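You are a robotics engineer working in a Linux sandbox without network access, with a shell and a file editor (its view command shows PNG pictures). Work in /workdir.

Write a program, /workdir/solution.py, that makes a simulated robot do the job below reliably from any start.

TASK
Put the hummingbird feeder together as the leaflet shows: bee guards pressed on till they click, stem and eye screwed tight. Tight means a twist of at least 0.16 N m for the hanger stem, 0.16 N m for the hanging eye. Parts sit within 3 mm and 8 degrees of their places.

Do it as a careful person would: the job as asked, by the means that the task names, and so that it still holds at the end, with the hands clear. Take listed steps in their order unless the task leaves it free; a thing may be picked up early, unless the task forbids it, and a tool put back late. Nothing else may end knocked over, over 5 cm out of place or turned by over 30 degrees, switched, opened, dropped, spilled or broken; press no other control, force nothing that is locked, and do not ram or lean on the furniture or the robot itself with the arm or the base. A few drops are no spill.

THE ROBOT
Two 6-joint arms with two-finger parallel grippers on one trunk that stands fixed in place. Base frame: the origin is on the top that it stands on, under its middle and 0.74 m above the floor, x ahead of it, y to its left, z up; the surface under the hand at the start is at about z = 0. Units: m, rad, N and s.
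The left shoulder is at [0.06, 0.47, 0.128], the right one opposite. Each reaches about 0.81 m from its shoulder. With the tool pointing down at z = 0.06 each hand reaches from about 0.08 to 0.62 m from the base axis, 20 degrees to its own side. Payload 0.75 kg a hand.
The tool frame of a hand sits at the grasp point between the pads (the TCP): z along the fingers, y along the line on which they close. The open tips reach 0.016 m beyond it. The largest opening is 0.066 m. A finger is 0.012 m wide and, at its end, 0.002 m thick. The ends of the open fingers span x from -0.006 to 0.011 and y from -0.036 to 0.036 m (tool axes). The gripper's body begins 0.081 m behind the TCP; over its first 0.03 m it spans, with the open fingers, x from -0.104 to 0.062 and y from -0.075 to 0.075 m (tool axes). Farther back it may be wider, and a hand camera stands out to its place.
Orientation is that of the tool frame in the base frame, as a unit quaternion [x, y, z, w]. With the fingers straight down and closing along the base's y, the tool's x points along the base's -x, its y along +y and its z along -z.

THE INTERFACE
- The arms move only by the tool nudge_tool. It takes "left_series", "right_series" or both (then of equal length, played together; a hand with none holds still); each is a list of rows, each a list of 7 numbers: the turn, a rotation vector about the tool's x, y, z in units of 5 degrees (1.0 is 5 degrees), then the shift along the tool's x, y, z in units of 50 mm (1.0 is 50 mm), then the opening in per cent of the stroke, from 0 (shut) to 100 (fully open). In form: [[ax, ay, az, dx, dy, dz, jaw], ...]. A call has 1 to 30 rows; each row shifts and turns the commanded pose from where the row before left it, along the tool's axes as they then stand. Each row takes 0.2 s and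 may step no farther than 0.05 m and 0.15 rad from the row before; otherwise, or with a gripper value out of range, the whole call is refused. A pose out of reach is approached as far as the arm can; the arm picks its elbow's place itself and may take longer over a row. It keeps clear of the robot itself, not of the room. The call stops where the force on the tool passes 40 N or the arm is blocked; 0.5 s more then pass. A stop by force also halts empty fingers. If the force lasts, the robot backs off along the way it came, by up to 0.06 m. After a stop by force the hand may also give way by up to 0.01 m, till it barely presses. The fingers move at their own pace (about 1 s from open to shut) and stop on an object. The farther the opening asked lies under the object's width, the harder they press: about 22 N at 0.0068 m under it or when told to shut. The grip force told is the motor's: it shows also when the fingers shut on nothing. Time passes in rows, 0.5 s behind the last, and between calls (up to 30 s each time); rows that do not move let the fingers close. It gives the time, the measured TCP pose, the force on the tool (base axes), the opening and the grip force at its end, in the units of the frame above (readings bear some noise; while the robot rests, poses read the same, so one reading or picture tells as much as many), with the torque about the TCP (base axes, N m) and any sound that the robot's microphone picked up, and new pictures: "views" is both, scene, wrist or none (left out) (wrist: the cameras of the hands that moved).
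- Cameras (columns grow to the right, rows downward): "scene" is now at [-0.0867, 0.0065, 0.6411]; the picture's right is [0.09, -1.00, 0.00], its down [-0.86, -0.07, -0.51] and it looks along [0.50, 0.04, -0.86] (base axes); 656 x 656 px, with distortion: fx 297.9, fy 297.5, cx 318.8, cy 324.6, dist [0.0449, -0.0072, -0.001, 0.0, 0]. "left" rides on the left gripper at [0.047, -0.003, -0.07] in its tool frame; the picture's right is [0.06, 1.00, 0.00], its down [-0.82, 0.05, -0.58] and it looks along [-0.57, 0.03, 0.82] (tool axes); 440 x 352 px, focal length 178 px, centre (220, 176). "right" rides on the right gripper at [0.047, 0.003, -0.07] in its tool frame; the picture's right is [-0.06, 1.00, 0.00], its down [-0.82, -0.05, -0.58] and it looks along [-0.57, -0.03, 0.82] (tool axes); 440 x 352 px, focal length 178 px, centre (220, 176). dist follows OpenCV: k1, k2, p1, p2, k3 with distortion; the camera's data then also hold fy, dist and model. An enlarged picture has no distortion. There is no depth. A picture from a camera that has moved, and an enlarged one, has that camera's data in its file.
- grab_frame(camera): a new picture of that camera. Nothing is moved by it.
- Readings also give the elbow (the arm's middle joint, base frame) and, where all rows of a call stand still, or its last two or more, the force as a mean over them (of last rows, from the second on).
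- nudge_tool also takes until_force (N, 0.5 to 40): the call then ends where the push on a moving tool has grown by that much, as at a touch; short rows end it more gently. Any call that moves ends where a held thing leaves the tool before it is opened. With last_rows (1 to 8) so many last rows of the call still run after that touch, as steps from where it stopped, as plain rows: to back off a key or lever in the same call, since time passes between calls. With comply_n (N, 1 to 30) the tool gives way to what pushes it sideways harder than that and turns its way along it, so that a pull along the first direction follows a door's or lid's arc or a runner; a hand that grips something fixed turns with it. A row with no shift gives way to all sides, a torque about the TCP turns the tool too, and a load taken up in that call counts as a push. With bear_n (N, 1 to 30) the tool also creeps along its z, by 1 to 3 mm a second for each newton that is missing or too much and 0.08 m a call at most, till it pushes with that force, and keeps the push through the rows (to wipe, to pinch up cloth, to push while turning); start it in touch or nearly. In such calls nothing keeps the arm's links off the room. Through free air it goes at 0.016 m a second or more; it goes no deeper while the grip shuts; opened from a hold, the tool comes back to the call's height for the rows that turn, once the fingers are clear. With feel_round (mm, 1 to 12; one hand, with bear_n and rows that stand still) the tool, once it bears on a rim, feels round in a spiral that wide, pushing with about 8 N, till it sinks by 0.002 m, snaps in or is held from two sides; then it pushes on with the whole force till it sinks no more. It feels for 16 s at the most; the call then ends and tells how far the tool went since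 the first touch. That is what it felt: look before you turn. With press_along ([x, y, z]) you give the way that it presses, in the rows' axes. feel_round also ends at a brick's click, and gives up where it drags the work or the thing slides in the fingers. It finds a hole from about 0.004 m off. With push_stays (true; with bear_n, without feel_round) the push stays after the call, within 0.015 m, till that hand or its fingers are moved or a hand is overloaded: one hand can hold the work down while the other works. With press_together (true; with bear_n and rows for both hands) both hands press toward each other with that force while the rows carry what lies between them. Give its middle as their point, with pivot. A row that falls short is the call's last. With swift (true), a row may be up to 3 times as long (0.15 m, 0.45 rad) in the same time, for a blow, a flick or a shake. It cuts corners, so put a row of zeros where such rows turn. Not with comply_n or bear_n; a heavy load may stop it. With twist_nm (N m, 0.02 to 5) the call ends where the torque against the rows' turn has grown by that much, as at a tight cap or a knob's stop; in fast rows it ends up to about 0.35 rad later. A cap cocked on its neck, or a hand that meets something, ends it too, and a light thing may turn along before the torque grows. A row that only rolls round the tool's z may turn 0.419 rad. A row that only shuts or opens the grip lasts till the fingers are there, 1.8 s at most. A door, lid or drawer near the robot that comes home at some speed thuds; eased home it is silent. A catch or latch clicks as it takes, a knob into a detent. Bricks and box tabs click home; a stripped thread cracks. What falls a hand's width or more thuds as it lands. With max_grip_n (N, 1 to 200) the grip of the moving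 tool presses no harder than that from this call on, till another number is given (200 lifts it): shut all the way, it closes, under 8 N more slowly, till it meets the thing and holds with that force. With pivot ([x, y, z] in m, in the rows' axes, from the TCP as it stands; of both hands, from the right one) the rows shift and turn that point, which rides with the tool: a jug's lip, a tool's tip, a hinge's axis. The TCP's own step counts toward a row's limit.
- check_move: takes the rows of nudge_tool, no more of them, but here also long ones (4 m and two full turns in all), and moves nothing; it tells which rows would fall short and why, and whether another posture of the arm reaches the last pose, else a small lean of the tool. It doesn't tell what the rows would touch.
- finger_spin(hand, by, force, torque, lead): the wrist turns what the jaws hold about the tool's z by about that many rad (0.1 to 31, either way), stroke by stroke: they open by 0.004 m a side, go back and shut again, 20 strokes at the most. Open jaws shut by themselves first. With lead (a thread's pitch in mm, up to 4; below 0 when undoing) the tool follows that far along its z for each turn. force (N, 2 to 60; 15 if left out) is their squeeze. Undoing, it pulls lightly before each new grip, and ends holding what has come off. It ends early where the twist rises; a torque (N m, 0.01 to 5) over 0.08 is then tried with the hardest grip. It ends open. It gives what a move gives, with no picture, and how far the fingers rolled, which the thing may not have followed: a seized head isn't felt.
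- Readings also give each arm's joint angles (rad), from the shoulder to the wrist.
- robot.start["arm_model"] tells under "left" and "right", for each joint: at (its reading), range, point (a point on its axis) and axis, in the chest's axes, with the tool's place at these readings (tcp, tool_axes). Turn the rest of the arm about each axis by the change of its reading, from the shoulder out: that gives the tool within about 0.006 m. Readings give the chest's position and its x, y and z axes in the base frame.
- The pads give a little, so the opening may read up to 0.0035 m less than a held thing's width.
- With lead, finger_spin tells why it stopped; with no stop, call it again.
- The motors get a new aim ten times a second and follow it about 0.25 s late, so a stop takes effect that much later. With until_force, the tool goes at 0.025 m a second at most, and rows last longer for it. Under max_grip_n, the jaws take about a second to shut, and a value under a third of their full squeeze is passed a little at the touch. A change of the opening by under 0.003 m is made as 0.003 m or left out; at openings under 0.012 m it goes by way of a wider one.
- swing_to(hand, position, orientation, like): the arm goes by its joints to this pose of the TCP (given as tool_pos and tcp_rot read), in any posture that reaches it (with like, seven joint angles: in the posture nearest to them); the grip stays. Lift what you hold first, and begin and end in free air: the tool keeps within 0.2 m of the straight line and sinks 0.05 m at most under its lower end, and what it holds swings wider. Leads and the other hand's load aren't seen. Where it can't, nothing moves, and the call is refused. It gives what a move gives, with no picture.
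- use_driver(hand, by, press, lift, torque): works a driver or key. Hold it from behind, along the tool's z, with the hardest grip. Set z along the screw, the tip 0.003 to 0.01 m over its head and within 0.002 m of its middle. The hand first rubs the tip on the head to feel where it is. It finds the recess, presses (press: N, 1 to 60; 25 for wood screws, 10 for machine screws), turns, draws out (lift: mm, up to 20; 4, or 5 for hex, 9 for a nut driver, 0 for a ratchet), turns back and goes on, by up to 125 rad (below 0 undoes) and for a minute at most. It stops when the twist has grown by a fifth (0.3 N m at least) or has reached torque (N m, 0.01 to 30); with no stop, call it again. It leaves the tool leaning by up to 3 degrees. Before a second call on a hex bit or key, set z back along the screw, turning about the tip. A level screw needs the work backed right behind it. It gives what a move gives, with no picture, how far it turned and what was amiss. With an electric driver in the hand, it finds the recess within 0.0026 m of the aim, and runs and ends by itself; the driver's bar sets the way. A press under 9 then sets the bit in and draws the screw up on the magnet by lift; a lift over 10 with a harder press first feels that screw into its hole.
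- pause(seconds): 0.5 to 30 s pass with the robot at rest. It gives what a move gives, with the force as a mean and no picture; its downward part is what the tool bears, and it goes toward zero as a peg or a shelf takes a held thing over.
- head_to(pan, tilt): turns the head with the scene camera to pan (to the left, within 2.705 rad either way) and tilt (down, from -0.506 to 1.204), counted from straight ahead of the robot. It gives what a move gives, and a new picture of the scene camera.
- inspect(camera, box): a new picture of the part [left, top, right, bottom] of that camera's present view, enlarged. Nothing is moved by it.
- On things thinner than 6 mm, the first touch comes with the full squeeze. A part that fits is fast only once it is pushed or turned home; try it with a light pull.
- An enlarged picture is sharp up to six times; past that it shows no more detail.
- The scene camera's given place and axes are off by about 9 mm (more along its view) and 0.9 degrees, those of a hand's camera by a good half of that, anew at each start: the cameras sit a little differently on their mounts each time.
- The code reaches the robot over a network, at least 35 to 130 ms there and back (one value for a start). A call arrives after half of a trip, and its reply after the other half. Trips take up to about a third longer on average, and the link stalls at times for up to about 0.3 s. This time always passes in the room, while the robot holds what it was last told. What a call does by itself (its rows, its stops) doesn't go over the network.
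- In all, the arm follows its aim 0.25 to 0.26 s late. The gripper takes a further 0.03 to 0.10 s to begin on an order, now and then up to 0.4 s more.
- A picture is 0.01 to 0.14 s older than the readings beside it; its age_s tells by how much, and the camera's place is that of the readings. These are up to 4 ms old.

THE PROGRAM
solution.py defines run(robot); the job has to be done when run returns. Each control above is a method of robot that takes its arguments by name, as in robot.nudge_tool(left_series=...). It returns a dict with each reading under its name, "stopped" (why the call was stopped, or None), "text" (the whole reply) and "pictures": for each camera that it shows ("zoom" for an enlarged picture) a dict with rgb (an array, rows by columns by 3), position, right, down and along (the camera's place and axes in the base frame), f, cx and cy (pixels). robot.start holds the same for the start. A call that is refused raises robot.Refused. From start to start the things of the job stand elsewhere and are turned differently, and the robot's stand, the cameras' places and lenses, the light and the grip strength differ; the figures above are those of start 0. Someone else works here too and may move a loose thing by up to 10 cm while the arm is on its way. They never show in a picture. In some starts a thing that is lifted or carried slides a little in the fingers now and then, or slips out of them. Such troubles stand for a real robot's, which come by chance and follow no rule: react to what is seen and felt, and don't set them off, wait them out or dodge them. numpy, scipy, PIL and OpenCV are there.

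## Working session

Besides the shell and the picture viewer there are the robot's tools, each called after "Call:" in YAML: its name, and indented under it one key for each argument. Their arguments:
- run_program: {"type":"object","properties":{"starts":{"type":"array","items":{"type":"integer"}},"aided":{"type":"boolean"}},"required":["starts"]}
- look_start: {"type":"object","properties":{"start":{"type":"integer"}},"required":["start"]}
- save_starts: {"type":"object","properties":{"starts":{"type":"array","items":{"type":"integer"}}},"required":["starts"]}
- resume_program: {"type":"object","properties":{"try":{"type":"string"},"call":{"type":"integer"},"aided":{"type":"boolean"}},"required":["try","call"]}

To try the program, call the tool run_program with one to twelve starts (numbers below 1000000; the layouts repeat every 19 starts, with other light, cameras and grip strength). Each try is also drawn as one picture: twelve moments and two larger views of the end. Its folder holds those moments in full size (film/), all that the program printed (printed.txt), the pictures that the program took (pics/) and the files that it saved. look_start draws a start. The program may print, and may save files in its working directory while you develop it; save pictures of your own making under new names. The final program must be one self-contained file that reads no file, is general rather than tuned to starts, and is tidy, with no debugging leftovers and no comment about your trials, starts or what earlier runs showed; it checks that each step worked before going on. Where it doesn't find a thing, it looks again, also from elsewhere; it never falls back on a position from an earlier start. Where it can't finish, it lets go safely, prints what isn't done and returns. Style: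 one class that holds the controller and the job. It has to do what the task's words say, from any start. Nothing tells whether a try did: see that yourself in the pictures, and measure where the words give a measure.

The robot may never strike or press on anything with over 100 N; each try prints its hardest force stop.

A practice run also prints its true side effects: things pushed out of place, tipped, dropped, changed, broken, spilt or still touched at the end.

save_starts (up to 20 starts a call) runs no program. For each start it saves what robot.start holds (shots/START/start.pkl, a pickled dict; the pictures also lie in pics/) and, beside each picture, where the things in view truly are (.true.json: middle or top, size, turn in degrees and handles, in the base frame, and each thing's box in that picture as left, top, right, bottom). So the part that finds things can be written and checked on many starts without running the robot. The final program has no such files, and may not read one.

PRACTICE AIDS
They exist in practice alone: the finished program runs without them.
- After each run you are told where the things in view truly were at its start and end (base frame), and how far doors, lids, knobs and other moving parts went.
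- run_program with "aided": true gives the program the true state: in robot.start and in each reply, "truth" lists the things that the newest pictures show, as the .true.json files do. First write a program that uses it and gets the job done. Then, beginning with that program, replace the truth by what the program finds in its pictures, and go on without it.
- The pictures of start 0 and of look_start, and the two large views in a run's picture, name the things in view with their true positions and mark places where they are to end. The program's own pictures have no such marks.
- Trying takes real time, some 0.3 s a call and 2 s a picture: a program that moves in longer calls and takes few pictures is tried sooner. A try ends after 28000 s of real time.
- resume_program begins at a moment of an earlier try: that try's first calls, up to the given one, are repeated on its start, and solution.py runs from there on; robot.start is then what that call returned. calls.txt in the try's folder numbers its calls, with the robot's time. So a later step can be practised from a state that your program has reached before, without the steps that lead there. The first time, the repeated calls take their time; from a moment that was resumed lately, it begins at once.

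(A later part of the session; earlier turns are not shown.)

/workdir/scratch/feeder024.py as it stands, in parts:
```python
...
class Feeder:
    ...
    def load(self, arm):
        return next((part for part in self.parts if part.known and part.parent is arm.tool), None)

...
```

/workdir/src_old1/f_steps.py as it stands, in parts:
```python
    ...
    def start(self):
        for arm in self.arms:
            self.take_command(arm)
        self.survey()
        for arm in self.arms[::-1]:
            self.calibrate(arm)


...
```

```bash
cd /workdir && cat src/d_job.py src/e_fit.py
```

```text
    # ------------------------------------------------------------ picking up and putting down

    def lift_for(self, part):
        """How far the fingers have to rise from a grip to be clear of the part."""
        return max(0.04, np.ptp(carry(self.pose(part), part.shape.points)[:, 2]) + 0.012)

    def choices(self, part, tilts, chart):
        """For each tilt and arm the handiest grasp of a part, as (cost, arm, tool pose)."""
        found, T = [], self.pose(part)
        for rank, (skew, tilt) in enumerate(product(SKEWS if lean(T) > 0.3 else [0], tilts)):
            alike, width = grasps(part.kind, T, tilt, skew)
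            for poses in alike[:, None] if lean(T) > 0.3 else [alike]:
                for arm in self.arms:
                    stretch = apart(poses[:, :3, 3] - HAND * poses[:, :3, 2], SHOULDERS[arm.side])
                    cost = self.effort(arm, poses) + 40 * np.maximum(stretch - 0.52, 0) + 2 * arm.parked + 3 * rank
                    best = self.cheapest(arm, poses, cost, width + PLAY, chart, lift=self.lift_for(part))
                    if best is not None:
                        found.append((cost[best], arm, poses[best]))
        return sorted(found, key=lambda choice: choice[0])

    def pick(self, arm, part, grasp):
        """Grips and lifts a part."""
        self.take_turn(arm)
        hold, lift = inverse(self.pose(part)) @ grasp, rise(self.lift_for(part))
        width = grasps(part.kind, self.pose(part))[1]
        arm.opening = STROKE
        self.travel(arm, lift @ grasp, self.chart())
        self.loosen(part, self.on_table(part, self.pose(part), 1.5 * MM, 2 * DEG))
        for _ in range(3):
            part.known = bool(self.observe(self.picture(arm.camera), part))
            require(part.known, f"the {part.kind} isn't where it was seen")
            grasp = self.pose(part) @ hold
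            if apart(self.pose(arm.tool)[:3, 3], grasp[:3, 3]) < 5 * MM:
                break
            self.glide(arm, lift @ grasp)
        arm.opening = width + PLAY
        self.grip(arm, part, grasp, width)
        self.look_at_load(arm)
        self.glide(arm, rise(0.04) @ self.pose(arm.tool), pace=0.6)

    def grip(self, arm, part, grasp, width):
        self.settle(arm, grasp, 1.5 * MM, 1.5 * MM)
        self.confirm(arm, grasp, 5 * MM)
        self.set_jaw(arm, 0)
        if not -5.5 * MM < arm.width - width < 2.5 * MM:
            part.known = part.fitted
            raise RuntimeError(f"the fingers have missed the {part.kind}")
        self.attach(part, arm.tool)
        part.T = shift([0, -carry(part.T, part.shape.middle[None])[0, 1], 0]) @ part.T
        self.loosen(part, [0.7 * MM, 0.7 * MM, 0.2 * MM, 0.7 * DEG, 0.7 * DEG, 4 * DEG])

    def let_go(self, arm, opening):
        """Takes the push off and opens the fingers."""
        arm.opening = opening
        self.send(arm, [self.aim_for(arm, arm.q)] * 3)

    def look_at_load(self, arm, view=None):
        """Finds the held part in the fingers, also if it has slid in them."""
        part = self.load(arm)
        view = view or self.close_up(arm.camera, part, margin=7 * MM)
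        if self.observe(view, part) is False:
            self.loosen(part, [3 * MM] * 3 + [6 * DEG] * 3)
            return self.observe(view, part)
        return True

    def free_spots(self, part):
        """Places with room round them, within easy reach and off the work place, and their costs."""
        taken = self.chart(part).tight > 2 * MM
        room = cv2.distanceTransform((~taken).astype(np.uint8), cv2.DIST_L2, 5) * CELL
        spots, room = MAP_PLACES[::10, ::10].reshape(-1, 2), room[::10, ::10].ravel()
        reach = np.c_[spots[:, 0], abs(spots[:, 1])] - SHOULDERS["left"][:2]
        stretch, bearing = np.linalg.norm(reach, axis=1), heading(reach)
        need = max(0.04, self.bulk(part).radius + 0.01)
        good = ((room > need) & (abs(stretch - 0.38) < 0.14) & (bearing > -66 * DEG) & (abs(spots[:, 1]) < 0.52)
                & (apart(spots, WORK_PLACE) > WORK_ROOM + 0.01 + need) & (reach[:, 0] > 0))
        cost = (apart(spots, self.place(part)) + 0.5 * apart(spots, WORK_PLACE) + 0.2 * self.whim(len(spots))
                - 6 * np.minimum(room, need + 0.04))
        return np.c_[spots, np.zeros(len(spots))][good], 20 * cost[good]

    def is_handy(self, part, rest, chart):
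        """Whether a part that rests so can be taken from straight above or, lying, be stood up."""
        poses, width = grasps(part.kind, rest, max(STAND_UP_TILTS) if lean(rest) > 0.3 else 0)
        poses = poses[:1] if lean(rest) > 0.3 else poses
        return any(self.cheapest(arm, poses, np.zeros(len(poses)), width + 2 * PLAY, chart, lift=0.07) is not None
                   for arm in self.arms)

    def berth(self, arm, part, in_hand, places, tilt, chart):
        """A handy resting pose on one of the places to which this grip can bring a part, or None."""
        spots, spot_costs = places
        rests = resting(part.kind, np.zeros(3), np.arange(0, 360, 20) * DEG, tilt)
        if tilt:  # a lying part stays on the side that the grip has down
            spins = np.r_[0, 180] if part.kind == "eye" else np.r_[SKEWS, np.add(SKEWS, 180)]
            rests = (rests[:, None] @ turn(Z, spins * DEG))
            level = (rests[0] @ inverse(in_hand))[:, 2]
            rests = rests[:, (abs(level[:, 1]) + level[:, 2]).argmin()]
        cost = np.repeat(spot_costs, len(rests))
        rests = (shift(spots)[:, None] @ rests).reshape(-1, 4, 4)
        poses = rests @ inverse(in_hand)
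        q = self.joints(arm, poses)
        cost = cost + self.effort(arm, poses) + 2 * abs(q[:, 3]) + 8 * np.maximum(0.8 - q[:, 4], 0)
        cost[poses[:, 2, 2] > -0.2] = np.inf
        found = islice(self.feasible(arm, poses, cost, STROKE, chart, lift=0.05), 200)
        return next((rests[k] for k in found if self.is_handy(part, rests[k], chart)), None)

    def relay(self, part, places=None):
        """Puts a part down upright on a handier spot; where one move can't do that, lying.
        False if there is no way to."""
        places = places or self.free_spots(part)
        chart, tilt = self.chart(part), lean(self.pose(part))
        ways = [(0.0, TILTS)] if tilt < 0.3 else [(0.0, STAND_UP_TILTS), (tilt, TILTS)]
        for goal, tilts in ways:
            for _, arm, grasp in self.choices(part, tilts, chart):
                rest = self.berth(arm, part, inverse(grasp) @ self.pose(part), places, goal, chart)
                if rest is not None:
                    self.pick(arm, part, grasp)
                    self.put_down(arm, part, rest)
                    return True
        return False

    def put_down(self, arm, part, rest):
        self.travel(arm, rise(0.04) @ rest @ inverse(part.T), self.chart())
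        self.loosen(part, SLIDE)
        self.look_at_load(arm)
        goal = rest @ inverse(part.T)
        self.glide(arm, rise(6 * MM) @ goal, pace=0.6)
        self.glide(arm, rise(-2.5 * MM) @ goal, pace=0.3)
        require(self.pose(arm.tool)[2, 3] < goal[2, 3] + 7 * MM, f"the {part.kind} doesn't get down to the table")
        rest = shift(np.r_[(self.pose(part) - rest)[:2, 3], 0]) @ rest
        self.assume(part, None, rest, self.on_table(part, rest, 2 * MM, 3 * DEG))
        self.let_go(arm, arm.width + 24 * MM)
        self.glide(arm, rise(0.05) @ goal, pace=0.6)

    def fetch(self, kind):
        """Picks up a part of this kind upright, with the fingers straight down.  Gives the arm."""
        for _ in range(6):
            parts = [part for part in self.loose_parts() if part.kind == kind]
            direct = [choice + (part,) for part in parts if lean(self.pose(part)) < 0.3
                      for choice in self.choices(part, [0], self.chart(part))]
            if direct:
                _, arm, grasp, part = min(direct, key=lambda choice: choice[0])
                self.pick(arm, part, grasp)
                return arm
            neighbours = [other for other in self.loose_parts() if other.kind != kind and not other.secure
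                          and any(apart(self.place(other), self.place(part)) < 0.1 for part in parts)]
            if not any(self.relay(part) for part in parts + neighbours):
                break
        raise RuntimeError(f"no {kind} can be gripped")

    # ------------------------------------------------------------ fitting

    def free_seats(self, kind, yaws):
        """The part that bears this kind of part, and its free seats, turned by these angles."""
        spec = KINDS[kind]
        base = next(part for part in self.parts if part.kind == spec.base)
        seats = turn(Z, np.arange(spec.count) * 72 * DEG) @ shift(np.array(spec.seat) * MM)
        for part in self.parts:
            if part.kind == kind and part.fitted:
                seats = seats[apart(seats[:, :3, 3], part.seat[:3, 3]) > 0.02]
        return base, (seats[:, None] @ turn(Z, yaws)).reshape(-1, 4, 4)

    def choose_seat(self, arm, part, chart):
        """Takes the handiest seat for the held part: near the arm, with the cover in the hand camera's view."""
        base, seats = self.free_seats(part.kind, np.arange(0, 360, 72 if part.kind == "flower" else 15) * DEG)
        spec, poses = KINDS[part.kind], self.pose(base) @ seats @ inverse(part.T)
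        cost = self.effort(arm, poses) + 30 * apart(poses[:, :3, 3], SHOULDERS[arm.side])
        if spec.count > 1:
            cost += 2.5 * abs(wrap(heading(poses[:, :3, 0]) - heading(poses[:, :3, 3] - self.place(base))))
        if spec.threaded:
            cost += 3 * abs(self.joints(arm, poses)[:, 5] + 2.5)
        best = self.cheapest(arm, poses, cost, arm.width + PLAY, chart, lift=(spec.entry + spec.hover) * MM)
        require(best is not None, f"this arm can't bring the {part.kind} to its place")
        part.bearer, part.seat = base, seats[best]

    def off_seat(self, part):
        """A part's pose as seen from its seat."""
        return inverse(self.pose(part.bearer) @ part.seat) @ self.pose(part)

    def tool_at(self, part, height):
        """The tool pose that holds the gripped part so high over its seat."""
        return self.pose(part.bearer) @ part.seat @ rise(height) @ inverse(part.T)

    def take_aim(self, arm, part):
        """Looks at the held part and at the feeder below it."""
        if part is self.cover:
            view = self.close_up(self.scene, self.cover, self.dish)
            require(self.observe(view, self.cover), "the cover isn't seen in the hand")
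            self.dish.known = self.observe(view, self.dish) is not False
            require(self.dish.known, "the dish isn't where it was seen")
            return
        view = self.close_up(arm.camera, self.cover)
        require(self.observe(view, self.cover), "the feeder isn't where it was seen")
        self.loosen(part, SLIDE)
        require(self.look_at_load(arm, view if part is self.stem else None), f"the {part.kind} isn't seen in the hand")
        if part.bearer is self.stem:
            rod = Record(**{**vars(self.stem), "shape": SHAPES["tip" if part.kind == "eye" else "stem"]})
            self.observe(self.close_up(arm.camera, rod, margin=6 * MM), rod)

    def enter(self, arm, part):
        """Lowers the held part on to its peg or rod by the shoulder alone, which keeps it in line.
        If it stands on the tip, the wrist slides it about under a light push until it drops."""
        entry = KINDS[part.kind].entry * MM
        goal = self.tool_at(part, entry)
        self.settle(arm, rise(3.5 * MM) @ goal, 1.0 * MM, 2 * MM)
        way = entry - 6 * MM - self.off_seat(part)[2, 3]
        down = np.eye(6)[1] * way / levers(arm.side, arm.q)[1, 2]
        self.follow(arm, arm.q + np.linspace(0, 1, 4)[1:, None] * down)
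        for k in range(12):
            if self.off_seat(part)[2, 3] < entry - 2.3 * MM:
                return True
            spiral = 0.45 * MM * np.sqrt(k) * np.array([np.cos(2.4 * k), np.sin(2.4 * k)])
            change = self.fine_move(arm, np.r_[(goal - self.pose(arm.tool))[:2, 3] + spiral, 0], [1, 0.4 * MM, 0.4 * MM])
            aim = self.aim_for(arm, arm.q + change, np.sign(change) * 1.8 + [0, 1, 1, 0, 0, 0], 3.0)
            self.send(arm, [aim, aim])
        return False

    def fit(self, arm, part):
        """Brings the held part to its place on the feeder."""
        spec, chart = KINDS[part.kind], self.chart()
        self.choose_seat(arm, part, chart)
        hover = (spec.entry + spec.hover) * MM
        if part is self.cover:
            aside = np.array(SHOULDERS[arm.side]) - self.place(self.dish)
            self.travel(arm, shift(0.15 * aside / np.linalg.norm(aside) * [1, 1, 0]) @ self.tool_at(part, hover), chart)
            self.loosen(part, SLIDE)
            self.look_at_load(arm)
            self.loosen(self.dish, self.on_table(self.dish, self.pose(self.dish), 1.5 * MM, 0))
            self.take_aim(arm, part)
        else:
            self.loosen(self.cover, self.on_table(self.cover, self.pose(self.cover), 0.5 * MM, 1 * DEG))
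        self.travel(arm, self.tool_at(part, hover), chart)
        self.sounds = []
        for _ in range(4):
            self.take_aim(arm, part)
            part.fitted = self.enter(arm, part) and (spec.threaded or self.sink(arm, part))
            if part.fitted:
                break
            self.glide(arm, self.tool_at(part, hover), pace=0.5)
        require(part.fitted, f"the {part.kind} doesn't go on")
        if spec.threaded:
            self.run_down(arm, part)
        else:
            if part.kind == "guard":
                self.push(arm, 15)
                part.secure = "snap" in self.sounds
            self.leave_on_seat(arm, part)
        self.glide(arm, rise(self.lift_for(part)) @ self.pose(arm.tool), pace=0.6)
        if part is self.cover:
            self.track_feeder(arm.camera, 1 * MM, 1 * DEG)
        else:
            require(self.looks_seated(self.picture(arm.camera), part) is not False, f"the {part.kind} isn't on its seat")

    def sink(self, arm, part):
        """Lowers a part that is on its peg or rod.  True if it gets down to its seat, a guard to its catch."""
        self.glide(arm, self.tool_at(part, -2.5 * MM), pace=0.35)
        limit = (4.5 if part.kind == "guard" else 2.5) * MM
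        if self.off_seat(part)[2, 3] > limit:
            self.push(arm, 6)
        return self.off_seat(part)[2, 3] < limit

    def count_as_seated(self, part):
        spin = heading(self.off_seat(part)[:3, 0])
        self.assume(part, part.bearer, part.seat @ turn(Z, spin), [0.5 * MM, 0.5 * MM, 0.3 * MM, 0, 0, 2 * DEG])
        part.fitted, part.secure = True, part.secure or part.kind in ("cover", "flower", "moat")
        if part is self.cover:  # from now on the cover is what shows where the feeder is
            self.attach(part, None)
            self.attach(self.dish, part)
            self.dish.shape = SHAPES["stud"]

    def leave_on_seat(self, arm, part):
        self.count_as_seated(part)
        wide = 2 * np.hypot(*part.shape.points.T[:2]).max() + 14 * MM
        self.let_go(arm, wide if KINDS[part.kind].threaded else arm.width + PLAY)

    def press_home(self, guard):
        """Presses on a guard's top until it clicks."""
        poses = self.pose(guard) @ rise(guard.shape.top) @ turn(Z, np.arange(24) * 15 * DEG) @ DOWN @ shift([-PAD_X, 0, -TIP_Z])
        chart = self.chart(guard)
        arm = min(self.arms, key=lambda arm: apart(SHOULDERS[arm.side], self.place(guard)))
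        cost = abs(wrap(heading(poses[:, :3, 0]) - heading(self.place(guard) - self.place(self.cover))))
        best = self.cheapest(arm, poses, cost, STROKE, chart, lift=0.03)
        require(best is not None, "a guard is out of reach")
        hold = inverse(self.pose(guard)) @ poses[best]
        self.take_turn(arm)
        arm.opening = STROKE
        self.travel(arm, rise(0.025) @ poses[best], self.chart())
        self.track_feeder(arm.camera, 1 * MM, 1 * DEG)
        self.set_jaw(arm, 6 * MM)
        self.settle(arm, rise(3 * MM) @ self.pose(guard) @ hold, 1 * MM, 2 * MM)
        self.glide(arm, rise(-3 * MM) @ self.pose(guard) @ hold, pace=0.3)
        self.sounds = []
        for force in (14, 20, 26):
            if "snap" not in self.sounds:
                self.push(arm, force)
        self.push(arm, 0)
        height = (self.pose(arm.tool) - self.pose(guard) @ hold)[2, 3]
        guard.secure = "snap" in self.sounds or abs(height) < 2.5 * MM
        self.glide(arm, rise(0.03) @ self.pose(arm.tool), pace=0.6)
        require(guard.secure, "a guard doesn't click")

    # ------------------------------------------------------------ screwing

    def roll(self, arm, end, stride, twist):
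        """Rolls the wrist clockwise up to a reading.  True if it met this twist on the way."""
        angles = np.arange(stride, max(end - arm.q[5], 2 * stride), stride)[:30]
        self.send(arm, arm.aim + np.outer(angles, np.eye(6)[5]), twist_nm=twist)
        return bool(self.stopped)

    def regrip(self, arm, part, rolls):
        """Takes a screw anew, with the wrist as far back as this range of rolls allows."""
        poses, width = grasps(part.kind, rise(2 * MM) @ self.pose(part))
        q = self.joints(arm, poses)
        best = np.where(q[:, 5] > rolls[0], q[:, 5], np.inf).argmin()
        self.send(arm, [np.r_[arm.aim[:5], q[best, 5]]])
        self.grip(arm, part, poses[best], width)

    def run_down(self, arm, part):
        """One stroke on the gripped screw.  True if it has come to its seat, where the feeder turns along."""
        self.push(arm, 2)
        felt = self.roll(arm, ROLLS[-1], 0.3, SEATED_TWIST)
        seen = self.track_feeder(arm.camera, 3 * MM, 30 * DEG) > 10 * DEG
        self.leave_on_seat(arm, part)
        return felt or seen

    def foothold(self, helper):
        """A tool pose with the fingertips on the cover, on either side of a flower, or None."""
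        skews = np.array([0, -10, 10]) * DEG
        pegs = turn(Z, np.arange(5) * 72 * DEG) @ shift([PEG_CIRCLE * MM, 0, DECK * MM])
        holds = turn(Z, skews) @ shift([6 * MM, 0, 0]) @ turn(Y, 52 * DEG) @ DOWN @ shift([2 * MM, 0, -TIP_Z])
        poses, shoulder = (self.pose(self.cover) @ pegs[:, None] @ holds).reshape(-1, 4, 4), SHOULDERS[helper.side]
        handiest = heading(shoulder - self.place(self.cover)) - np.sign(shoulder[1]) * 55 * DEG
        cost = abs(wrap(heading(-poses[:, :3, 2]) - handiest)) + 1.2 * np.tile(abs(skews), 5)
        cost += 5 * np.maximum(0.55 - self.joints(helper, poses)[:, 4], 0)
        chart, starts = self.chart(), self.joints(helper, rise(0.01) @ poses @ rise(-0.07))
        cost[~self.is_clear(helper, starts, STROKE, chart, roomy=True)] = np.inf
        best = self.cheapest(helper, rise(6 * MM) @ poses, cost, STROKE, chart, lift=0.02)
        return None if best is None else poses[best]

    def steady(self, helper, arm):
        """Holds the feeder down with the helper.  Gives the rolls at which the other hand keeps clear of it."""
        T = self.foothold(helper)
        require(T is not None, "the other hand can't hold the feeder")
        tools = self.pose(arm.tool) @ turn(Z, ROLLS - arm.q[5])
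        clear = np.array([cdist(carry(tool, GRIPPER_BODY), carry(T, GRIPPER_BODY)).min() > 0.022 for tool in tools])
        runs = np.split(np.arange(len(ROLLS)), np.flatnonzero(np.diff(clear)) + 1)
        rolls = ROLLS[max(runs, key=lambda run: clear[run].sum())]
        self.send(arm, [np.r_[arm.aim[:5], rolls[0]]])
        helper.opening = STROKE
        self.travel(helper, rise(0.01) @ T @ rise(-0.07), self.chart())
        self.glide(helper, rise(0.008) @ T, pace=0.6)
        self.glide(helper, rise(-0.004) @ T, pace=0.3)
        self.push(helper, 12)
        self.confirm(helper, T, 8 * MM)
        return rolls

    def screw_tight(self, part):
        """Runs a screw down to its seat, then tightens it while the other hand holds the feeder."""
        choices = [(arm, grasp) for _, arm, grasp in self.choices(part, [0], self.chart(part))
                   if self.foothold(self.other(arm)) is not None]
        if not choices:
            for neighbour in self.loose_parts():
                if not neighbour.secure:
                    self.relay(neighbour)
        require(choices, f"the hands have no room to tighten the {part.kind}")
        arm, grasp = choices[0]
        helper = self.other(arm)
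        self.take_turn(arm)
        arm.opening = STROKE
        self.travel(arm, rise(self.lift_for(part)) @ grasp, self.chart())
        hold = inverse(self.pose(part)) @ grasp
        self.track_feeder(arm.camera, 1 * MM, 1 * DEG)
        self.glide(arm, rise(4 * MM) @ self.pose(part) @ hold, pace=0.7)
        for _ in range(16):
            if not part.snug:
                self.regrip(arm, part, ROLLS)
                part.snug = self.run_down(arm, part)
        rolls = self.steady(helper, arm)
        for twist in TIGHT_TWISTS:
            self.track_feeder(arm.camera, 2 * MM, 3 * DEG)
            self.regrip(arm, part, rolls)
            part.secure = self.roll(arm, rolls[-1], 0.05, twist)
            self.leave_on_seat(arm, part)
            if part.secure:
                break
        self.withdraw(helper)
        self.track_feeder(arm.camera, 2 * MM, 3 * DEG)
        self.withdraw(arm)
        part.snug = part.secure
        require(part.secure, f"the {part.kind} doesn't get tight")
```

```bash
cd /workdir && cat src/f_steps.py dev.py; cat t6.py; cat dry.sh lg.sh; ls
```

```text
    # ------------------------------------------------------------ the job

    def withdraw(self, arm):
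        """Draws the tool a little up and then back along its fingers, until it is in the clear."""
        here = rise(0.012) @ self.pose(arm.tool)
        path = within_limits(arm.side, self.joints(arm, np.array([here @ rise(-way) for way in np.arange(9) * 0.02])))
        clear = self.is_clear(arm, path, arm.width, self.chart(), True)
        clear[0], clear[-1] = False, True
        self.drive(arm, path[:clear.argmax() + 1], pace=0.6)

    def free_hand(self, arm):
        """Leaves what a hand holds where it is safe, and brings the hand into the clear."""
        part = self.load(arm)
        if part and part.fitted:
            self.leave_on_seat(arm, part)
        elif part:
            self.withdraw(arm)
            tilts = sorted(np.array(KINDS[part.kind].leans) * DEG, key=lambda tilt: abs(tilt - lean(self.pose(part))))
            rests = (self.berth(arm, part, part.T, self.free_spots(part), tilt, self.chart()) for tilt in tilts)
            rest = next((rest for rest in rests if rest is not None), None)
            require(rest is not None, f"there is no place for the {part.kind}")
            self.put_down(arm, part, rest)
        else:
            self.let_go(arm, arm.width + 12 * MM)
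        self.withdraw(arm)

    def attempt(self, action, *arguments):
        """Does a step; after a setback it frees the hands, looks over the table and tries another way."""
        for self.setbacks in range(TRIES):
            try:
                if self.setbacks:
                    self.free_hands()
                    self.survey()
                return action(*arguments)
            except Exception as trouble:
                print("Setback:", trouble)
        raise RuntimeError("too many setbacks")

    def free_hands(self):
        for arm in sorted(self.arms, key=lambda arm: arm.opening == 0):
            if not arm.parked:
                self.free_hand(arm)

    def in_the_way(self, part):
        """Whether a part lies on the work place, or would be shut in between that and the camera's pole."""
        need = 0.19 if part is self.cover else WORK_ROOM + max(part.shape.radius - 0.018, 0)
        return apart(WORK_PLACE, self.place(part)) < need or apart((0.06, 0), self.place(part)) < 0.07

    def set_dish(self):
        """Stands the dish on the work place, with room round it."""
        for _ in self.parts:
            blocking = [part for part in self.loose_parts() if part is not self.dish and self.in_the_way(part)]
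            if not any(self.relay(part) for part in blocking):
                break
        require(not blocking, "the work place can't be cleared")
        if apart(self.place(self.dish), WORK_PLACE) > 12 * MM:
            require(self.relay(self.dish, (WORK_PLACE[None], np.zeros(1))), "the dish can't be moved")
        self.dish.secure = True

    def next_kind(self):
        return next((part.kind for part in self.parts[1:] if not part.secure), None)

    def advance(self):
        """Puts the next part on the feeder and makes it fast."""
        kind = self.next_kind()
        if kind == "cover":
            self.set_dish()
        if kind and not any(part.fitted and not part.secure for part in self.parts):
            arm = self.fetch(kind)
            self.fit(arm, self.load(arm))
        for part in self.parts:
            if part.fitted and not part.secure:
                self.screw_tight(part) if KINDS[part.kind].threaded else self.press_home(part)

    def build(self):
        try:
            for arm in self.arms:
                self.take_command(arm)
            self.attempt(self.survey)
            for arm in self.arms[::-1]:
                self.attempt(self.calibrate, arm)
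            self.assemble()
        except Exception as trouble:
            print("Giving up:", trouble)
        self.finish()

    def assemble(self):
        """Works through the leaflet's steps until a last look shows every part in its place."""
        for _ in range(2 * len(self.parts)):
            if self.next_kind():
                self.attempt(self.advance)
            else:
                self.attempt(self.survey)
                if not self.next_kind():
                    return

    def finish(self):
        for _ in range(3):
            try:
                self.free_hands()
                for arm in self.arms:
                    self.park(arm)
                break
            except Exception as trouble:
                print("Setback:", trouble)
        missing = [part.kind for part in self.parts if not part.secure]
        print("Not done: " + ", ".join(missing) if missing else "The feeder is put together.")


def run(robot):
    Feeder(robot).build()
import sys,os,pickle,time,traceback,numpy as np,cv2
sys.path.insert(0,'/workdir')
import feeder as F
from feeder import *
np.set_printoptions(precision=2,suppress=True,linewidth=200)
cv2.setNumThreads(1)
NAMES={'feeder dish':'dish','feeder cover':'cover','feeder flower':'flower','ant moat':'moat','bee guard':'guard','hanger stem':'stem','hanging eye':'eye'}
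OUT=[None]
def say(*a):
    if OUT[0] is None: OUT[0]=open('dev.txt','w')
    print(*a,file=OUT[0],flush=True)
class Tap:
    def __init__(s,robot,n=0):
        s.r=robot; s.start=robot.start; s.Refused=robot.Refused; s.n=n; s.last=dict(robot.start)
        s.f=open('tape.pkl','wb'); pickle.dump(('start',{},dict(robot.start),n),s.f)
    def __getattr__(s,name):
        def call(**kw):
            s.n+=1
            try: r=getattr(s.r,name)(**kw)
            except s.Refused as e:
                pickle.dump((name,kw,str(e),s.n),s.f); say(s.n,'REFUSED',name,e); raise
            pickle.dump((name,kw,dict(r),s.n),s.f); s.f.flush(); s.last.update(r); s.reply=r
            return r
        return call
def tape(path):
    with open(path,'rb') as f:
        while True:
            try: yield pickle.load(f)
            except EOFError: return
class End(BaseException): pass
class Replay:
    class Refused(Exception): pass
    def __init__(s,folder,n=0):
        s.it=tape(folder+'/tape.pkl'); _,_,s.start,s.n=next(s.it); s.last=dict(s.start)
        while s.n<n:
            _,_,r,s.n=next(s.it)
            if isinstance(r,dict): s.last.update(r)
    def __getattr__(s,name):
        def call(**kw):
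            try: nm,k,r,s.n=next(s.it)
            except StopIteration: raise End('tape over')
            if nm!=name: raise End(f'diverged at {s.n}: {name} vs {nm}')
            if isinstance(r,str): raise s.Refused(r)
            s.last.update(r); s.reply=r; return r
        return call
def overlay(f,view,part,T0=None,scale=2):
    im=cv2.resize(np.clip(view.image,0,255).astype(np.uint8),None,fx=scale,fy=scale,interpolation=cv2.INTER_CUBIC) if not hasattr(view,'drawn') else view.drawn
    hid=f.hidden(view,part)
    for T,c in ((T0,(255,0,255)),(f.relation(part,view.camera)[0],(0,0,255))):
        if T is None: continue
        _,at,n,_=outline(view,part.shape,T,hid)
        for p in (at+0.5)*scale-0.5: cv2.circle(im,tuple(np.round(p*8).astype(int)),5,c,-1,cv2.LINE_AA,3)
    if len(at):
        off,ok=find_edges(view,at,n,part.shape.colour,2.5)
        for p in ((at+n*off[:,None])[ok]+0.5)*scale-0.5: cv2.circle(im,tuple(np.round(p*8).astype(int)),4,(0,255,0),-1,cv2.LINE_AA,3)
    view.drawn=im; return im
LASTFIT=[None]
_fit=F.fit_outline
def fit_(*a): LASTFIT[0]=r=_fit(*a); return r
F.fit_outline=fit_
class Dev(Feeder):
    DRAW=None; VERB=1
    def tag(s): return f'[{s.robot.n} {s.robot.last.get("time",0):.0f}s]'
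    def nm(s,p): return p.kind+str([x.columns for x in s.parts].index(p.columns))
    def true(s,part):
        T=[t for t in s.robot.last.get('truth',[]) if NAMES.get(t['name'])==part.kind]
        if not T: return None
        return min(T,key=lambda t:np.linalg.norm(t['centre']-s.place(part)))
    def observe(s,view,part,*a,**k):
        T0=s.relation(part,view.camera)[0]; LASTFIT[0]=None
        r=super().observe(view,part,*a,**k); f=LASTFIT[0]
        T1,J=s.relation(part,view.camera); d=gap(T0,T1); t=s.true(part)
        if r is not None or s.VERB>1:
            say(s.tag(),'  obs',view.camera.name,'z%.1f'%(view.f/view.camera.f),s.nm(part),r,'share %.2f/%d'%(f.share,f.total) if f else '','d',d[:3]*1000,np.round(d[3:]/DEG,1),*(('err',np.round((s.place(part)-t['centre'])*1000,1),'tilt',t['tilt']) if t else ()))
        if s.DRAW and s.DRAW(s.robot.n,r): cv2.imwrite(f'/workdir/v/o{s.robot.n:04d}.png',overlay(s,view,part,T0)[...,::-1])
        return r
    def tint(s,view,part):
        r=super().tint(view,part)
        if part.parent is not None or r is None or r<0.45: say(s.tag(),'  tint',view.camera.name,s.nm(part),part.fitted,r if r is None else round(float(r),2))
        return r
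    def grip(s,arm,part,*a):
        try: return super().grip(arm,part,*a)
        finally: say(s.tag(),'  grip',s.nm(part),'w %.1f'%(arm.width*1000),'N',s.robot.last[arm.side+'_grip_force'])
    def follow(s,arm,goals):
        super().follow(arm,goals)
        e=(forward(arm.side,arm.q)-forward(arm.side,goals[-1]))[:3,3]*1000
        if s.VERB>0: say(s.tag(),'  go',arm.side[0],len(goals),np.round(s.pose(arm.tool)[:3,3]*1000).astype(int),'e',np.round(e,1),'dq',np.round((arm.q-goals[-1])*1000).astype(int),'F',s.robot.last.get(arm.side+'_contact_force'))
    def enter(s,arm,part):
        n=s.robot.n; r=super().enter(arm,part)
        say(s.tag(),'enter',s.nm(part),r,'off',s.off_seat(part)[:3,3]*1000,'entry',KINDS[part.kind].entry,'calls',s.robot.n-n); return r
    def roll(s,arm,end,stride,twist):
        q=arm.q[5]; r=super().roll(arm,end,stride,twist); p=s.load(arm)
        say(s.tag(),'roll %.2f -> %.2f'%(q,arm.q[5]),r,'T',s.robot.last[arm.side+'_ft_torque'][2],'F',s.robot.last['left_contact_force'],s.robot.last['right_contact_force'],'w',arm.width,'off',s.off_seat(p)[:3,3]*1000,s.robot.last['stopped']); return r
    def track_feeder(s,*a):
        r=super().track_feeder(*a)
        say(s.tag(),'track %.1f'%(r/DEG),*[(k,t['centre'],t['yaw'],t['tilt']) for k in ('cover','stem','eye') for t in s.robot.last.get('truth',[]) if NAMES.get(t['name'])==k and t['centre'][2]>0.04]); return r
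    def attempt(s,action,*a):
        s.save(action.__name__+' '+str(s.next_kind())); return super().attempt(action,*a)
    def free_hands(s):
        say(s.tag(),'FREE HANDS'); return super().free_hands()
    def fine_move(s,arm,off,tol):
        r=super().fine_move(arm,off,tol)
        if tol[0]==1: say(s.tag(),'  seek',off[:2]*1000,'z %.1f'%(s.pose(arm.tool)[2,3]*1000),'F',s.robot.last[arm.side+'_contact_force'])
        return r
    def let_go(s,arm,*a):
        p=s.load(arm)
        if p: say(s.tag(),'let_go',s.nm(p),'at',s.pose(p)[:3,3]*1000,'lean %.1f'%(lean(s.pose(p))/DEG),'w',arm.width,'F',s.robot.last.get(arm.side+'_contact_force'))
        return super().let_go(arm,*a)
    def take_readings(s,r):
        extra={k:v for k,v in r.items() if not k.startswith(('left','right','chest','head')) and k not in('time','text','stopped','pictures','truth')}
        extra.pop('stops so far',0)
        if extra: say(s.tag(),'  EXTRA',extra)
        if 'out of reach' in r['text']: say(s.tag(),'  REACH',r['text'][-250:])
        return super().take_readings(r)
    def save(s,label=''):
        pickle.dump({k:v for k,v in s.__dict__.items() if k!='robot'},open(f'ck{s.robot.n}.pkl','wb')); say(s.tag(),'CHECKPOINT',label)
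def show(s,x):
    if isinstance(x,Record): return x.side if getattr(x,'side',None) else s.nm(x) if hasattr(x,'kind') else '.'
    if isinstance(x,np.ndarray) and x.shape==(4,4): return '%s/%.0f'%(np.round(x[:3,3]*1000).astype(int),lean(x)/DEG)
    if isinstance(x,dict): return '{..}'
    return str(x)[:60]
def trace(name):
    if not hasattr(Feeder,name): return
    def f(s,*a,**k):
        say(s.tag(),name,*[show(s,x) for x in a]); t=time.process_time()
        try: r=getattr(super(Dev,s),name)(*a,**k)
        except Exception as e:
            if not hasattr(e,'told'): e.told=1; say(s.tag(),name,'RAISED',repr(e),'' if type(e) is RuntimeError else traceback.format_exc())
            raise
        if r is not True and r is not None: say(s.tag(),name,'->',show(s,r),'w',[round(a.width*1000,1) for a in s.arms])
        return r
    setattr(Dev,name,f)
for n in 'advance take_stock survey calibrate pick relay put_down fetch set_dish fit screw_tight steady press_home withdraw finish'.split(): trace(n)
def make(robot,ck=None):
    if ck:
        s=Dev.__new__(Dev); s.__dict__.update(pickle.load(open(ck,'rb'))); n=int(os.path.basename(ck)[2:-4])
        s.robot=Tap(robot,n) if not isinstance(robot,Replay) else robot
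        return s
    return Dev(Tap(robot) if not isinstance(robot,Replay) else robot)
def calib(s):
    for a in s.arms:
        sd=np.sqrt(np.diag(s.P))*1000
        say(a.side,'bias',a.bias*1000,'sd',sd[a.columns][:6],'base',a.base*1000,'mount',a.camera.T[:3,3]*1000,'sd',sd[a.camera.columns][:3])

def rest(s):
    try: s.assemble()
    except Exception as e: print('Giving up',e)
    s.finish()
"""Planning only: a perfect robot."""
from t4 import *
import t4
class Dry(Feeder):
    def send(s,arm,aims,**o):
        arm.aim=aims[-1]; s.stopped='torque' if 'twist_nm' in o else ''
        if abs(aims[-1][5]-arm.q[5])>0.1: arm.q=np.r_[arm.q[:5],aims[-1][5]]
        if not s.load(arm): arm.width=min(arm.opening,STROKE)
    def follow(s,arm,goals):
        goals=np.array(goals); 
        ok=reachable(arm.side,goals)&spares_robot(arm.side,forward(arm.side,goals))
        if not ok.all(): s.log.append('!limit'+str([f.name for f in traceback.extract_stack()[-5:-1]])+str(np.round(goals[~ok][0],2)))
        arm.q=goals[-1]; s.send(arm,[arm.q])
    def take_command(s,arm): pass
    def picture(s,*a,**k): return None
    def observe(s,*a,**k): return True
    def track_feeder(s,*a): return 0
    def looks_seated(s,*a): return True
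    def survey(s):
        for a in s.arms: s.park(a)
    def look_around(s,a): pass
    def push(s,arm,f): s.sounds.append('snap')
    def grip(s,arm,part,grasp,width):
        s.glide(arm,grasp); s.attach(part,arm.tool); arm.width=width; arm.opening=0
    def put_down(s,arm,part,rest):
        s.log.append(f'{part.kind}{arm.side[0]}'+('_' if lean(rest)>0.3 else '')); super().put_down(arm,part,rest)
    def roll(s,arm,end,stride,twist):
        arm.q=np.r_[arm.q[:5],end]; arm.aim=arm.q; return True
    def steady(s,h,a):
        r=super().steady(h,a); s.log.append('rolls%.1f'%(r[-1]-r[0])); return r
    def free_hands(s):
        if s.setbacks==1 and not getattr(s,'dumped',0): s.dumped=1; pickle.dump(s.__dict__|{'robot':None},open(f'scratch/dry{s.n}.pkl','wb'))
        super().free_hands()
    def travel(s,arm,T,chart):
        s.last_travel=(arm,T,chart); super().travel(arm,T,chart)
def state(n):
    s=Dry.__new__(Dry); s.__dict__.update(pickle.load(open(f'scratch/dry{n}.pkl','rb'))); return s
t4.Feeder=Dry
import builtins
for n in map(int,sys.argv[1].split(',')) if __name__=='__main__' else ():
    s=t4.load(n%19); s.log=[]; s.n=n; t=time.process_time()
    tr=[t for t in json.load(open(f'shots/{n%19}/pics/000_scene.true.json'))['things'] if t['name'] not in NAMES] or [{'centre':[0.66,-0.19,0],'yaw':-88}]
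    L=shift(np.r_[tr[0]['centre'][:2],0])@turn(Z,(tr[0]['yaw']+90)*DEG); P=carry(inverse(L),np.concatenate([MAP_PLACES,MAP_PLACES[...,:1]*0],-1))
    s.fixed_heights=np.maximum(s.fixed_heights,np.where((P[...,0]>-0.1)&(abs(P[...,1])<0.225),np.minimum(0.02+4.5*(P[...,0]+0.1),0.3),0).astype(np.float32))
    rng=np.random.default_rng(n)
    for p in s.parts:
        if not p.known: s.assume(p,None,resting(p.kind,np.array([0.3,-0.3,0]),0.0),np.zeros(6)); s.log.append('?')
    if n>=19:
        for p in rng.choice(s.parts,4,replace=False):
            for _ in range(30):
                a=rng.uniform(0,6.3); T=shift(rng.uniform(0.04,0.1)*np.array([np.cos(a),np.sin(a),0]))@shift(p.T[:3,3])@turn(Z,rng.uniform(-1,1))@shift(-p.T[:3,3])@p.T
                if (look_up(s.chart(p).wide,carry(T,s.bulk(p).points))<0.0065).all(): p.T=T; break
    F.print=lambda *a: s.log.append('['+' '.join(map(str,a))+' @%s]'%s.next_kind()) if 'together' not in a[0] else None
    F.TRIES=2; s.build()
    print(n,'%.0fs'%(time.process_time()-t),' '.join(s.log),flush=True)
#!/bin/sh
cd /workdir; python3 t6.py $1 > o1.txt 2>&1 & python3 t6.py $2 > o2.txt 2>&1; wait; cat o1.txt o2.txt | sed 's/\[Giving up.*//' | cut -c1-${3:-500}
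#!/bin/sh
# lg.sh RUN from to [all]
awk -v a=$2 -v b=$3 '{n=substr($1,2)+0} /^\[/{on=(n>=a&&n<=b)} on' runs/$1/dev.txt | if [ -z "$4" ]; then grep -v '  go \|  obs\|CHECK\|seek\|^chest\|^head\|joints allow\|  tint'; else cat; fi | cut -c1-${W:-200}
__pycache__
ba.pkl
ba.py
dev.py
dev0.py
dry.sh
feeder.py
fing.py
kc.py
kin.py
kreg.py
lagview.py
lagview2.py
lg.sh
mk.sh
mont.py
o1.txt
o2.txt
pics
runs
scratch
selfcol.pkl
shots
solution.py
src
src_old1
src_old2
start0
t1.py
t10.py
t11.py
t12.py
t13.py
t14.py
t2.py
t4.py
t5.py
t6.py
t7.py
t8.py
t9.py
v
vis.py
```

View /workdir/start0/pics/000_scene.png

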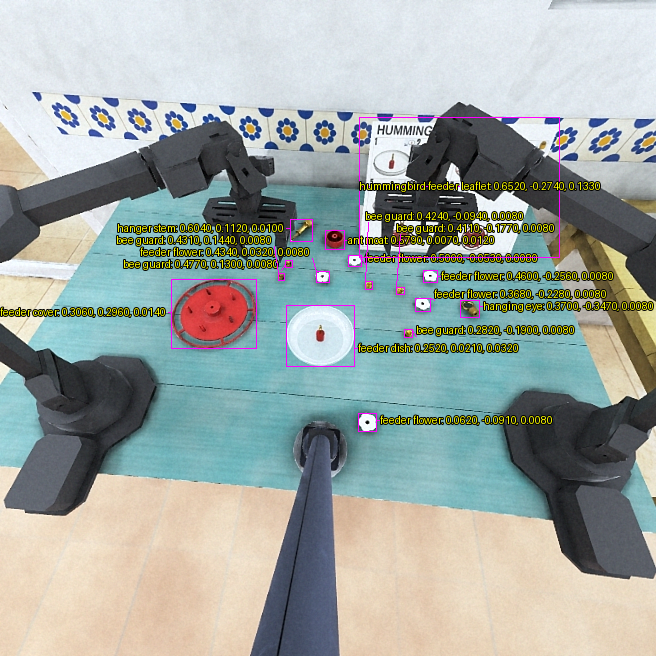

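```bash
cd /workdir && ls runs | tail -20; ls runs/024_start10 | head -50; ls runs/024_start10/film; cat t12.py t14.py t11.py t4.py; df -h . | tail -1
```

```text
013_start8
014_start12
015_start12
016_start12
017_start12
018_start12
019_start12
020_start12
021_start12
022_start12
022_start8
023_start12
024_start0
024_start1
024_start10
024_start12
024_start18
024_start3
024_start4
024_start5
calls.txt
ck146.pkl
ck182.pkl
ck198.pkl
ck2.pkl
ck20.pkl
ck216.pkl
ck268.pkl
ck300.pkl
ck32.pkl
ck9.pkl
dev.txt
film
film.png
pics
printed.txt
solution.py
tape.pkl
00_0s.png
01_41s.png
02_88s.png
03_115s.png
04_162s.png
05_229s.png
06_303s.png
07_397s.png
08_544s.png
09_605s.png
10_686s.png
11_806s.png
"""replay from a checkpoint and compare the estimated cover yaw with the truth"""
from dev import *
import dev
dev.OUT[0]=open('/dev/null','w')
run,n,end=sys.argv[1],int(sys.argv[2]),int(sys.argv[3])
r=Replay('runs/'+run,n); s=make(r,f'runs/{run}/ck{n}.pkl'); Dev.save=lambda *a:None
old=Dev.observe
def obs(s,view,part,*a,**k):
    res=old(s,view,part,*a,**k)
    if part is s.cover:
        t=s.true(part); T,J=s.relation(part,None); sd=np.sqrt(np.diag(J@s.P@J.T))
        f=dev.LASTFIT[0]
        print(s.robot.n,view.camera.name,res,'yaw err %.1f'%(wrap(heading(T[:3,0])-t['yaw']*DEG,72*DEG)/DEG),'sd %.2f'%(sd[5]/DEG),'fit sd %.2f'%(1/np.sqrt(f.H[5,5])/DEG),'err',np.round((s.place(part)-t['centre'])*1000,1))
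    if s.robot.n>end: raise End
    return res
Dev.observe=obs
Dev.DRAW=staticmethod(lambda n,r:n in eval(sys.argv[4])) if len(sys.argv)>4 else None
try: s.assemble()
except End as e: print(e)
"""scores of the resting poses at the first survey"""
from dev import *
import dev,glob
dev.OUT[0]=open('/dev/null','w'); Dev.save=lambda *a:None
crops=[]
def identify(s,view,colour,middle,extent):
    T,place=s.pose(view.camera),s.ground(view,middle); out=[]
    for kind in ('guard','flower','moat'):
        shape=SHAPES[kind]
        if shape.colour!=colour or not 0.7<extent/shape.radius<3.6: continue
        for tilt in {'guard':(0,90),'flower':(0,48,180),'moat':(0,90,180)}[kind]:
            yaws=np.arange(0,360 if tilt%180 else KINDS[kind].period or 1,12)*DEG
            poses=resting(kind,place,yaws,tilt*DEG)
            window=(4*MM+min(0.5*shape.radius,0.02))*view.f/np.linalg.norm(T[:3,3]-place)
            score,pose=match_silhouette(view,shape,inverse(T)@poses,window,blank(view)); out.append('%s%d %.2f'%(kind[0],tilt,score))
        t=min(s.robot.last['truth'],key=lambda t:apart(t['centre'],place))
        if NAMES.get(t['name'])==kind:
            res.setdefault(kind,[]).append(' '.join(out))
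            x,y=middle.astype(int); crops.append(cv2.getRectSubPix(np.clip(view.image,0,255).astype(np.uint8),(110,110),(float(x),float(y))))
    return Feeder.identify(s,view,colour,middle,extent)
Dev.identify=identify
for run in sorted(glob.glob('runs/024_*')):
    res={}
    s=make(Replay(run)); 
    try:
        for a in s.arms: s.take_command(a)
        s.attempt(s.survey)
    except End as e: print(e)
    print(run[9:],' | '.join(res['guard'])); print('      ',' | '.join(res['flower'][:3]),'||',res['moat'][0])
crops=crops[:84]
cv2.imwrite('v/a.png',np.vstack([np.hstack(crops[i:i+14]) for i in range(0,len(crops)-13,14)])[...,::-1])
from dev import *
run,a,b,kind=sys.argv[1],int(sys.argv[2]),int(sys.argv[3]),sys.argv[4]
near=np.array(eval(sys.argv[5])) if len(sys.argv)>5 else None
for name,kw,r,n in tape(f'runs/{run}/tape.pkl'):
    if a<=n<=b and isinstance(r,dict):
        T=[t for t in r.get('truth',[]) if NAMES.get(t['name']) in kind.split(',')]
        if near is not None: T=[t for t in T if np.linalg.norm(np.array(t['centre'])[:2]*1000-near[:2])<25]
        sd=[h for h in('left','right') if h+'_series' in kw or kw.get('camera')==h or kw.get('hand')==h]
        h=sd[0] if sd else None
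        print(n,'%.0f'%r.get('time',0),name[:6],h and h[0],np.array(r[h+'_tool_pos'])*1000 if h and h+'_tool_pos' in r else '',r.get(h+'_width','') if h else '',[(NAMES[t['name']],[int(round(c*1000)) for c in t['centre']],t['yaw'],t['tilt']) for t in T])
    if n>b: break
from dev import *
import json
class R:
    class Refused(Exception): pass
def load(n):
    r=R(); r.start=pickle.load(open(f'shots/{n}/start.pkl','rb')); s=Feeder(r)
    tr=json.load(open(f'shots/{n}/pics/000_scene.true.json'))
    tr=tr['things']
    pic=r.start['pictures']['scene']; s.head.T=camera_pose(pic)
    for t in tr:
        k=NAMES.get(t['name'])
        if not k: continue
        p=next(p for p in s.parts if p.kind==k and not p.known)
        c=np.array(t.get('centre',t.get('middle')),float); c[2]=0
        tilt=t.get('tilt',0)
        yaw=t['yaw']*DEG-(np.pi/2 if k=='eye' else 0)
        s.assume(p,None,resting(k,c,yaw,tilt*DEG if tilt>20 else 0.0),np.zeros(6))
    for a in s.arms:
        a.q=backward(a.side,shift([0.28,SHOULDERS[a.side][1],0.25])@DOWN); a.parked=True
    return s
if __name__=='__main__':
  for n in range(19):
    s=load(n); out=[]
    for p in s.parts:
        if not p.known: out.append(p.kind+'?'); continue
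        ch=s.chart(p)
        ok=[t for t in TILTS if s.choices(p,[t],ch)]
        if 0 not in ok: out.append(f'{p.kind}{np.round(s.place(p)[:2]*1000).astype(int)}{ok}')
    print(n,' '.join(out))
/dev/vda        252G  3.8G   78G   5% /
```

```bash
cd /workdir && python3 - <<'E'
from dev import *
st=pickle.load(open('shots/0/start.pkl','rb'))
for side in ('left','right'):
    m=st['arm_model'][side]
    js=m['joints'] if isinstance(m,dict) and 'joints' in m else m
    try: print(side,[j['range'] for j in js])
    except Exception as e: print(m)
E
./lg.sh 024_start10 140 300 | head -80; ls runs/024_start10/pics | sed -n 1,400p | tr '\n' ' ' | cut -c1-1500
```

```text
{'at': [0.88855, 0.19827, 0.0, 1.3624, -0.00035, 1.60326, 0.88279], 'range': [[-3.05433, 3.05433], [-1.81514, 1.22173], [0.0, 0.0], [0.03491, 3.10669], [-3.05433, 3.05433], [-1.8326, 2.19911], [-3.05433, 3.05433]], 'point': [[0.06, 0.47, -0.048], [0.06, 0.47, 0.0], [0.06, 0.47, 0.0], [0.1341, 0.3788, 0.2824], [0.2602, 0.2236, 0.2844], [0.3232, 0.146, 0.2855], [0.3218, 0.1478, 0.1807]], 'axis': [[0.0, 0.0, -1.0], [0.7762, 0.6305, 0.0], [0.0, 0.0, 0.0], [0.7762, 0.6305, 0.0], [-0.6305, 0.7762, -0.0101], [0.7762, 0.6305, 0.0003], [0.0139, -0.0176, 0.9997]], 'slides': [False, False, False, False, False, False, False], 'tcp': [0.3205, 0.1495, 0.0858], 'tool_axes': [[-0.9999, 0.005, 0.0132], [0.0052, 0.9998, 0.0175], [-0.0131, 0.0176, -0.9998]]}
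{'at': [0.90007, 0.25307, 0.0, 1.18752, 0.0, 1.72316, 0.89343], 'range': [[-3.05433, 3.05433], [-1.81514, 1.22173], [0.0, 0.0], [0.03491, 3.10669], [-3.05433, 3.05433], [-1.8326, 2.19911], [-3.05433, 3.05433]], 'point': [[0.06, -0.47, -0.048], [0.06, -0.47, 0.0], [0.06, -0.47, 0.0], [0.1425, -0.366, 0.2756], [0.2658, -0.2107, 0.3015], [0.3274, -0.133, 0.3145], [0.326, -0.1348, 0.2098]], 'axis': [[0.0, 0.0, 1.0], [-0.7833, 0.6216, 0.0], [0.0, 0.0, 0.0], [-0.7833, 0.6216, 0.0], [0.6163, 0.7767, 0.1298], [-0.7833, 0.6216, -0.0001], [-0.0138, -0.0175, -0.9998]], 'slides': [False, False, False, False, False, False, False], 'tcp': [0.3247, -0.1365, 0.1148], 'tool_axes': [[-0.9999, -0.0057, 0.0131], [-0.0059, 0.9998, -0.0174], [-0.013, -0.0175, -0.9998]]}
[142 250s] enter cover1 True off [-0.64 -0.17 29.39] entry 34.2 calls 7
[146 255s] track 0.0 ('cover', [0.258, -0.007, 0.044], -89.0, 0) ('stem', [0.351, 0.166, 0.044], -112.0, 0)
[146 255s] advance
[146 255s] fetch flower
[146 255s] pick left flower2 [159 212  18]/180
[150 262s]   grip flower2 w 32.4 N 33.0
[152 263s]   EXTRA {'stopped in row 5 (left hand)': 'the held thing left the tool; the commanded pose is now the measured one'}
[154 265s] pick RAISED RuntimeError('the flower has slipped out of the fingers') 
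[154 265s] FREE HANDS
[155 266s] withdraw left
[156 268s] survey
[158 273s] take_stock
[159 273s] track 0.1 ('cover', [0.258, -0.007, 0.044], -89.0, 0) ('stem', [0.351, 0.166, 0.044], -112.0, 0)
[164 273s] advance
[164 273s] fetch flower
[164 273s] pick right flower5 [ 302 -343   19]/180
[169 282s]   grip flower5 w 32.4 N 33.4
[171 284s] fetch -> right w [12.0, 32.4]
[171 284s] fit right flower5
[178 292s] enter flower5 True off [-0.98  0.09 19.52] entry 24.6 calls 4
[182 297s] advance
[182 297s] fetch flower
[182 297s] pick right flower4 [ 324 -129   19]/180
[187 304s]   grip flower4 w 32.4 N 32.6
[189 306s] fetch -> right w [12.0, 32.4]
[189 306s] fit right flower4
[194 314s] enter flower4 True off [-0.6   0.99 18.98] entry 24.6 calls 2
[198 318s] advance
[198 318s] fetch flower
[198 318s] pick right flower6 [ 226 -344   18]/180
[203 327s]   grip flower6 w 32.4 N 33.3
[205 329s] fetch -> right w [12.0, 32.4]
[205 329s] fit right flower6
[212 340s] enter flower6 True off [ 0.3  -1.79 18.51] entry 24.6 calls 4
[216 345s] advance
[216 345s] fetch flower
[216 345s] pick left flower2 [172 168  18]/180
[219 353s] pick RAISED RuntimeError("the flower isn't where it was seen") 
[219 353s] FREE HANDS
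[220 354s] withdraw left
[221 356s] survey
[223 361s] take_stock
[224 361s] track 1.4 ('cover', [0.258, -0.006, 0.044], -90.0, 0) ('stem', [0.351, 0.166, 0.044], -112.0, 0)
[233 361s] advance
[233 361s] fetch flower
[233 361s] pick left flower2 [172 168  18]/180
[235 368s] pick RAISED RuntimeError("the flower isn't where it was seen") 
[235 368s] FREE HANDS
[236 369s] withdraw left
[237 371s] survey
[239 376s] take_stock
[240 376s] track 0.0 ('cover', [0.258, -0.006, 0.044], -90.0, 0) ('stem', [0.351, 0.166, 0.044], -112.0, 0)
[249 376s] advance
[249 376s] fetch flower
[249 376s] pick left flower2 [170 165  18]/180
[256 388s]   grip flower2 w 32.4 N 33.1
[258 390s] fetch -> left w [32.4, 48.4]
[258 390s] fit left flower2
[264 397s] enter flower2 True off [ 0.01  1.28 19.75] entry 24.6 calls 3
[268 401s] advance
[268 401s] fetch flower
[268 401s] relay flower3
[268 401s] pick right flower3 [  94 -221   18]/168
[275 414s]   grip flower3 w 32.4 N 33.1
[277 416s] put_down right flower3 [ 274 -326    0]/0
[283 426s] pick right flower3 [ 279 -323   18]/180
[288 432s]   grip flower3 w 32.4 N 33.5
[290 434s] fetch -> right w [48.0, 32.4]
[290 434s] fit right flower3
[295 443s] enter flower3 True off [ 0.25  1.62 17.86] entry 24.6 calls 2
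[300 449s] advance
[300 449s] fetch guard
[300 449s] relay guard7
[300 449s] pick left guard7 [447  77  18]/180
000_left.json 000_left.png 000_right.json 000_right.png 000_scene.json 000_scene.png 006_scene.json 006_scene.png 007_zoom.json 007_zoom.png 008_zoom.json 008_zoom.png 009_zoom.json 009_zoom.png 010_zoom.json 010_zoom.png 013_right.json 013_right.png 016_right.json 016_right.png 018_right.json 018_right.png 022_right.json 022_right.png 024_right.json 024_right.png 028_left.json 028_left.png 031_left.json 031_left.png 033_left.json 033_left.png 037_left.json 037_left.png 040_left.json 040_left.png 044_right.json 044_right.png 048_zoom.json 048_zoom.png 052_zoom.json 052_zoom.png 061_right.json 061_right.png 065_zoom.json 065_zoom.png 071_zoom.json 071_zoom.png 079_right.json 079_right.png 083_zoom.json 083_zoom.png 091_scene.json 091_scene.png 092_zoom.json 092_zoom.png 093_zoom.json 093_zoom.png 095_right.json 095_right.png 103_scene.json 103_scene.png 104_zoom.json 104_zoom.png 105_zoom.json 105_zoom.png 106_zoom.json 106_zoom.png 108_right.json 108_right.png 117_scene.json 117_scene.png 118_zoom.json 118_zoom.png 120_right.json 120_right.png 124_zoom.json 124_zoom.png 128_zoom.json 128_zoom.png 136_left.json 136_left.png 139_zoom.json 139_zoom.png 143_zoom.json 143_zoom.png 149_left.json 149_left.png 153_left.json 153_left.png 156_left.json 156_left.png 157_zoom.json 157_zoom.png 160_zoom.json 160_zoom.png 172_left.json 172_left.png 174_left.json 174_left.png 177_zoom.json 177_zoom.png 185_scene.json 185_scene.png 186_zoom.json 186_zoom.png 187_zoom.json 187_zoom.png 188_zo
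```

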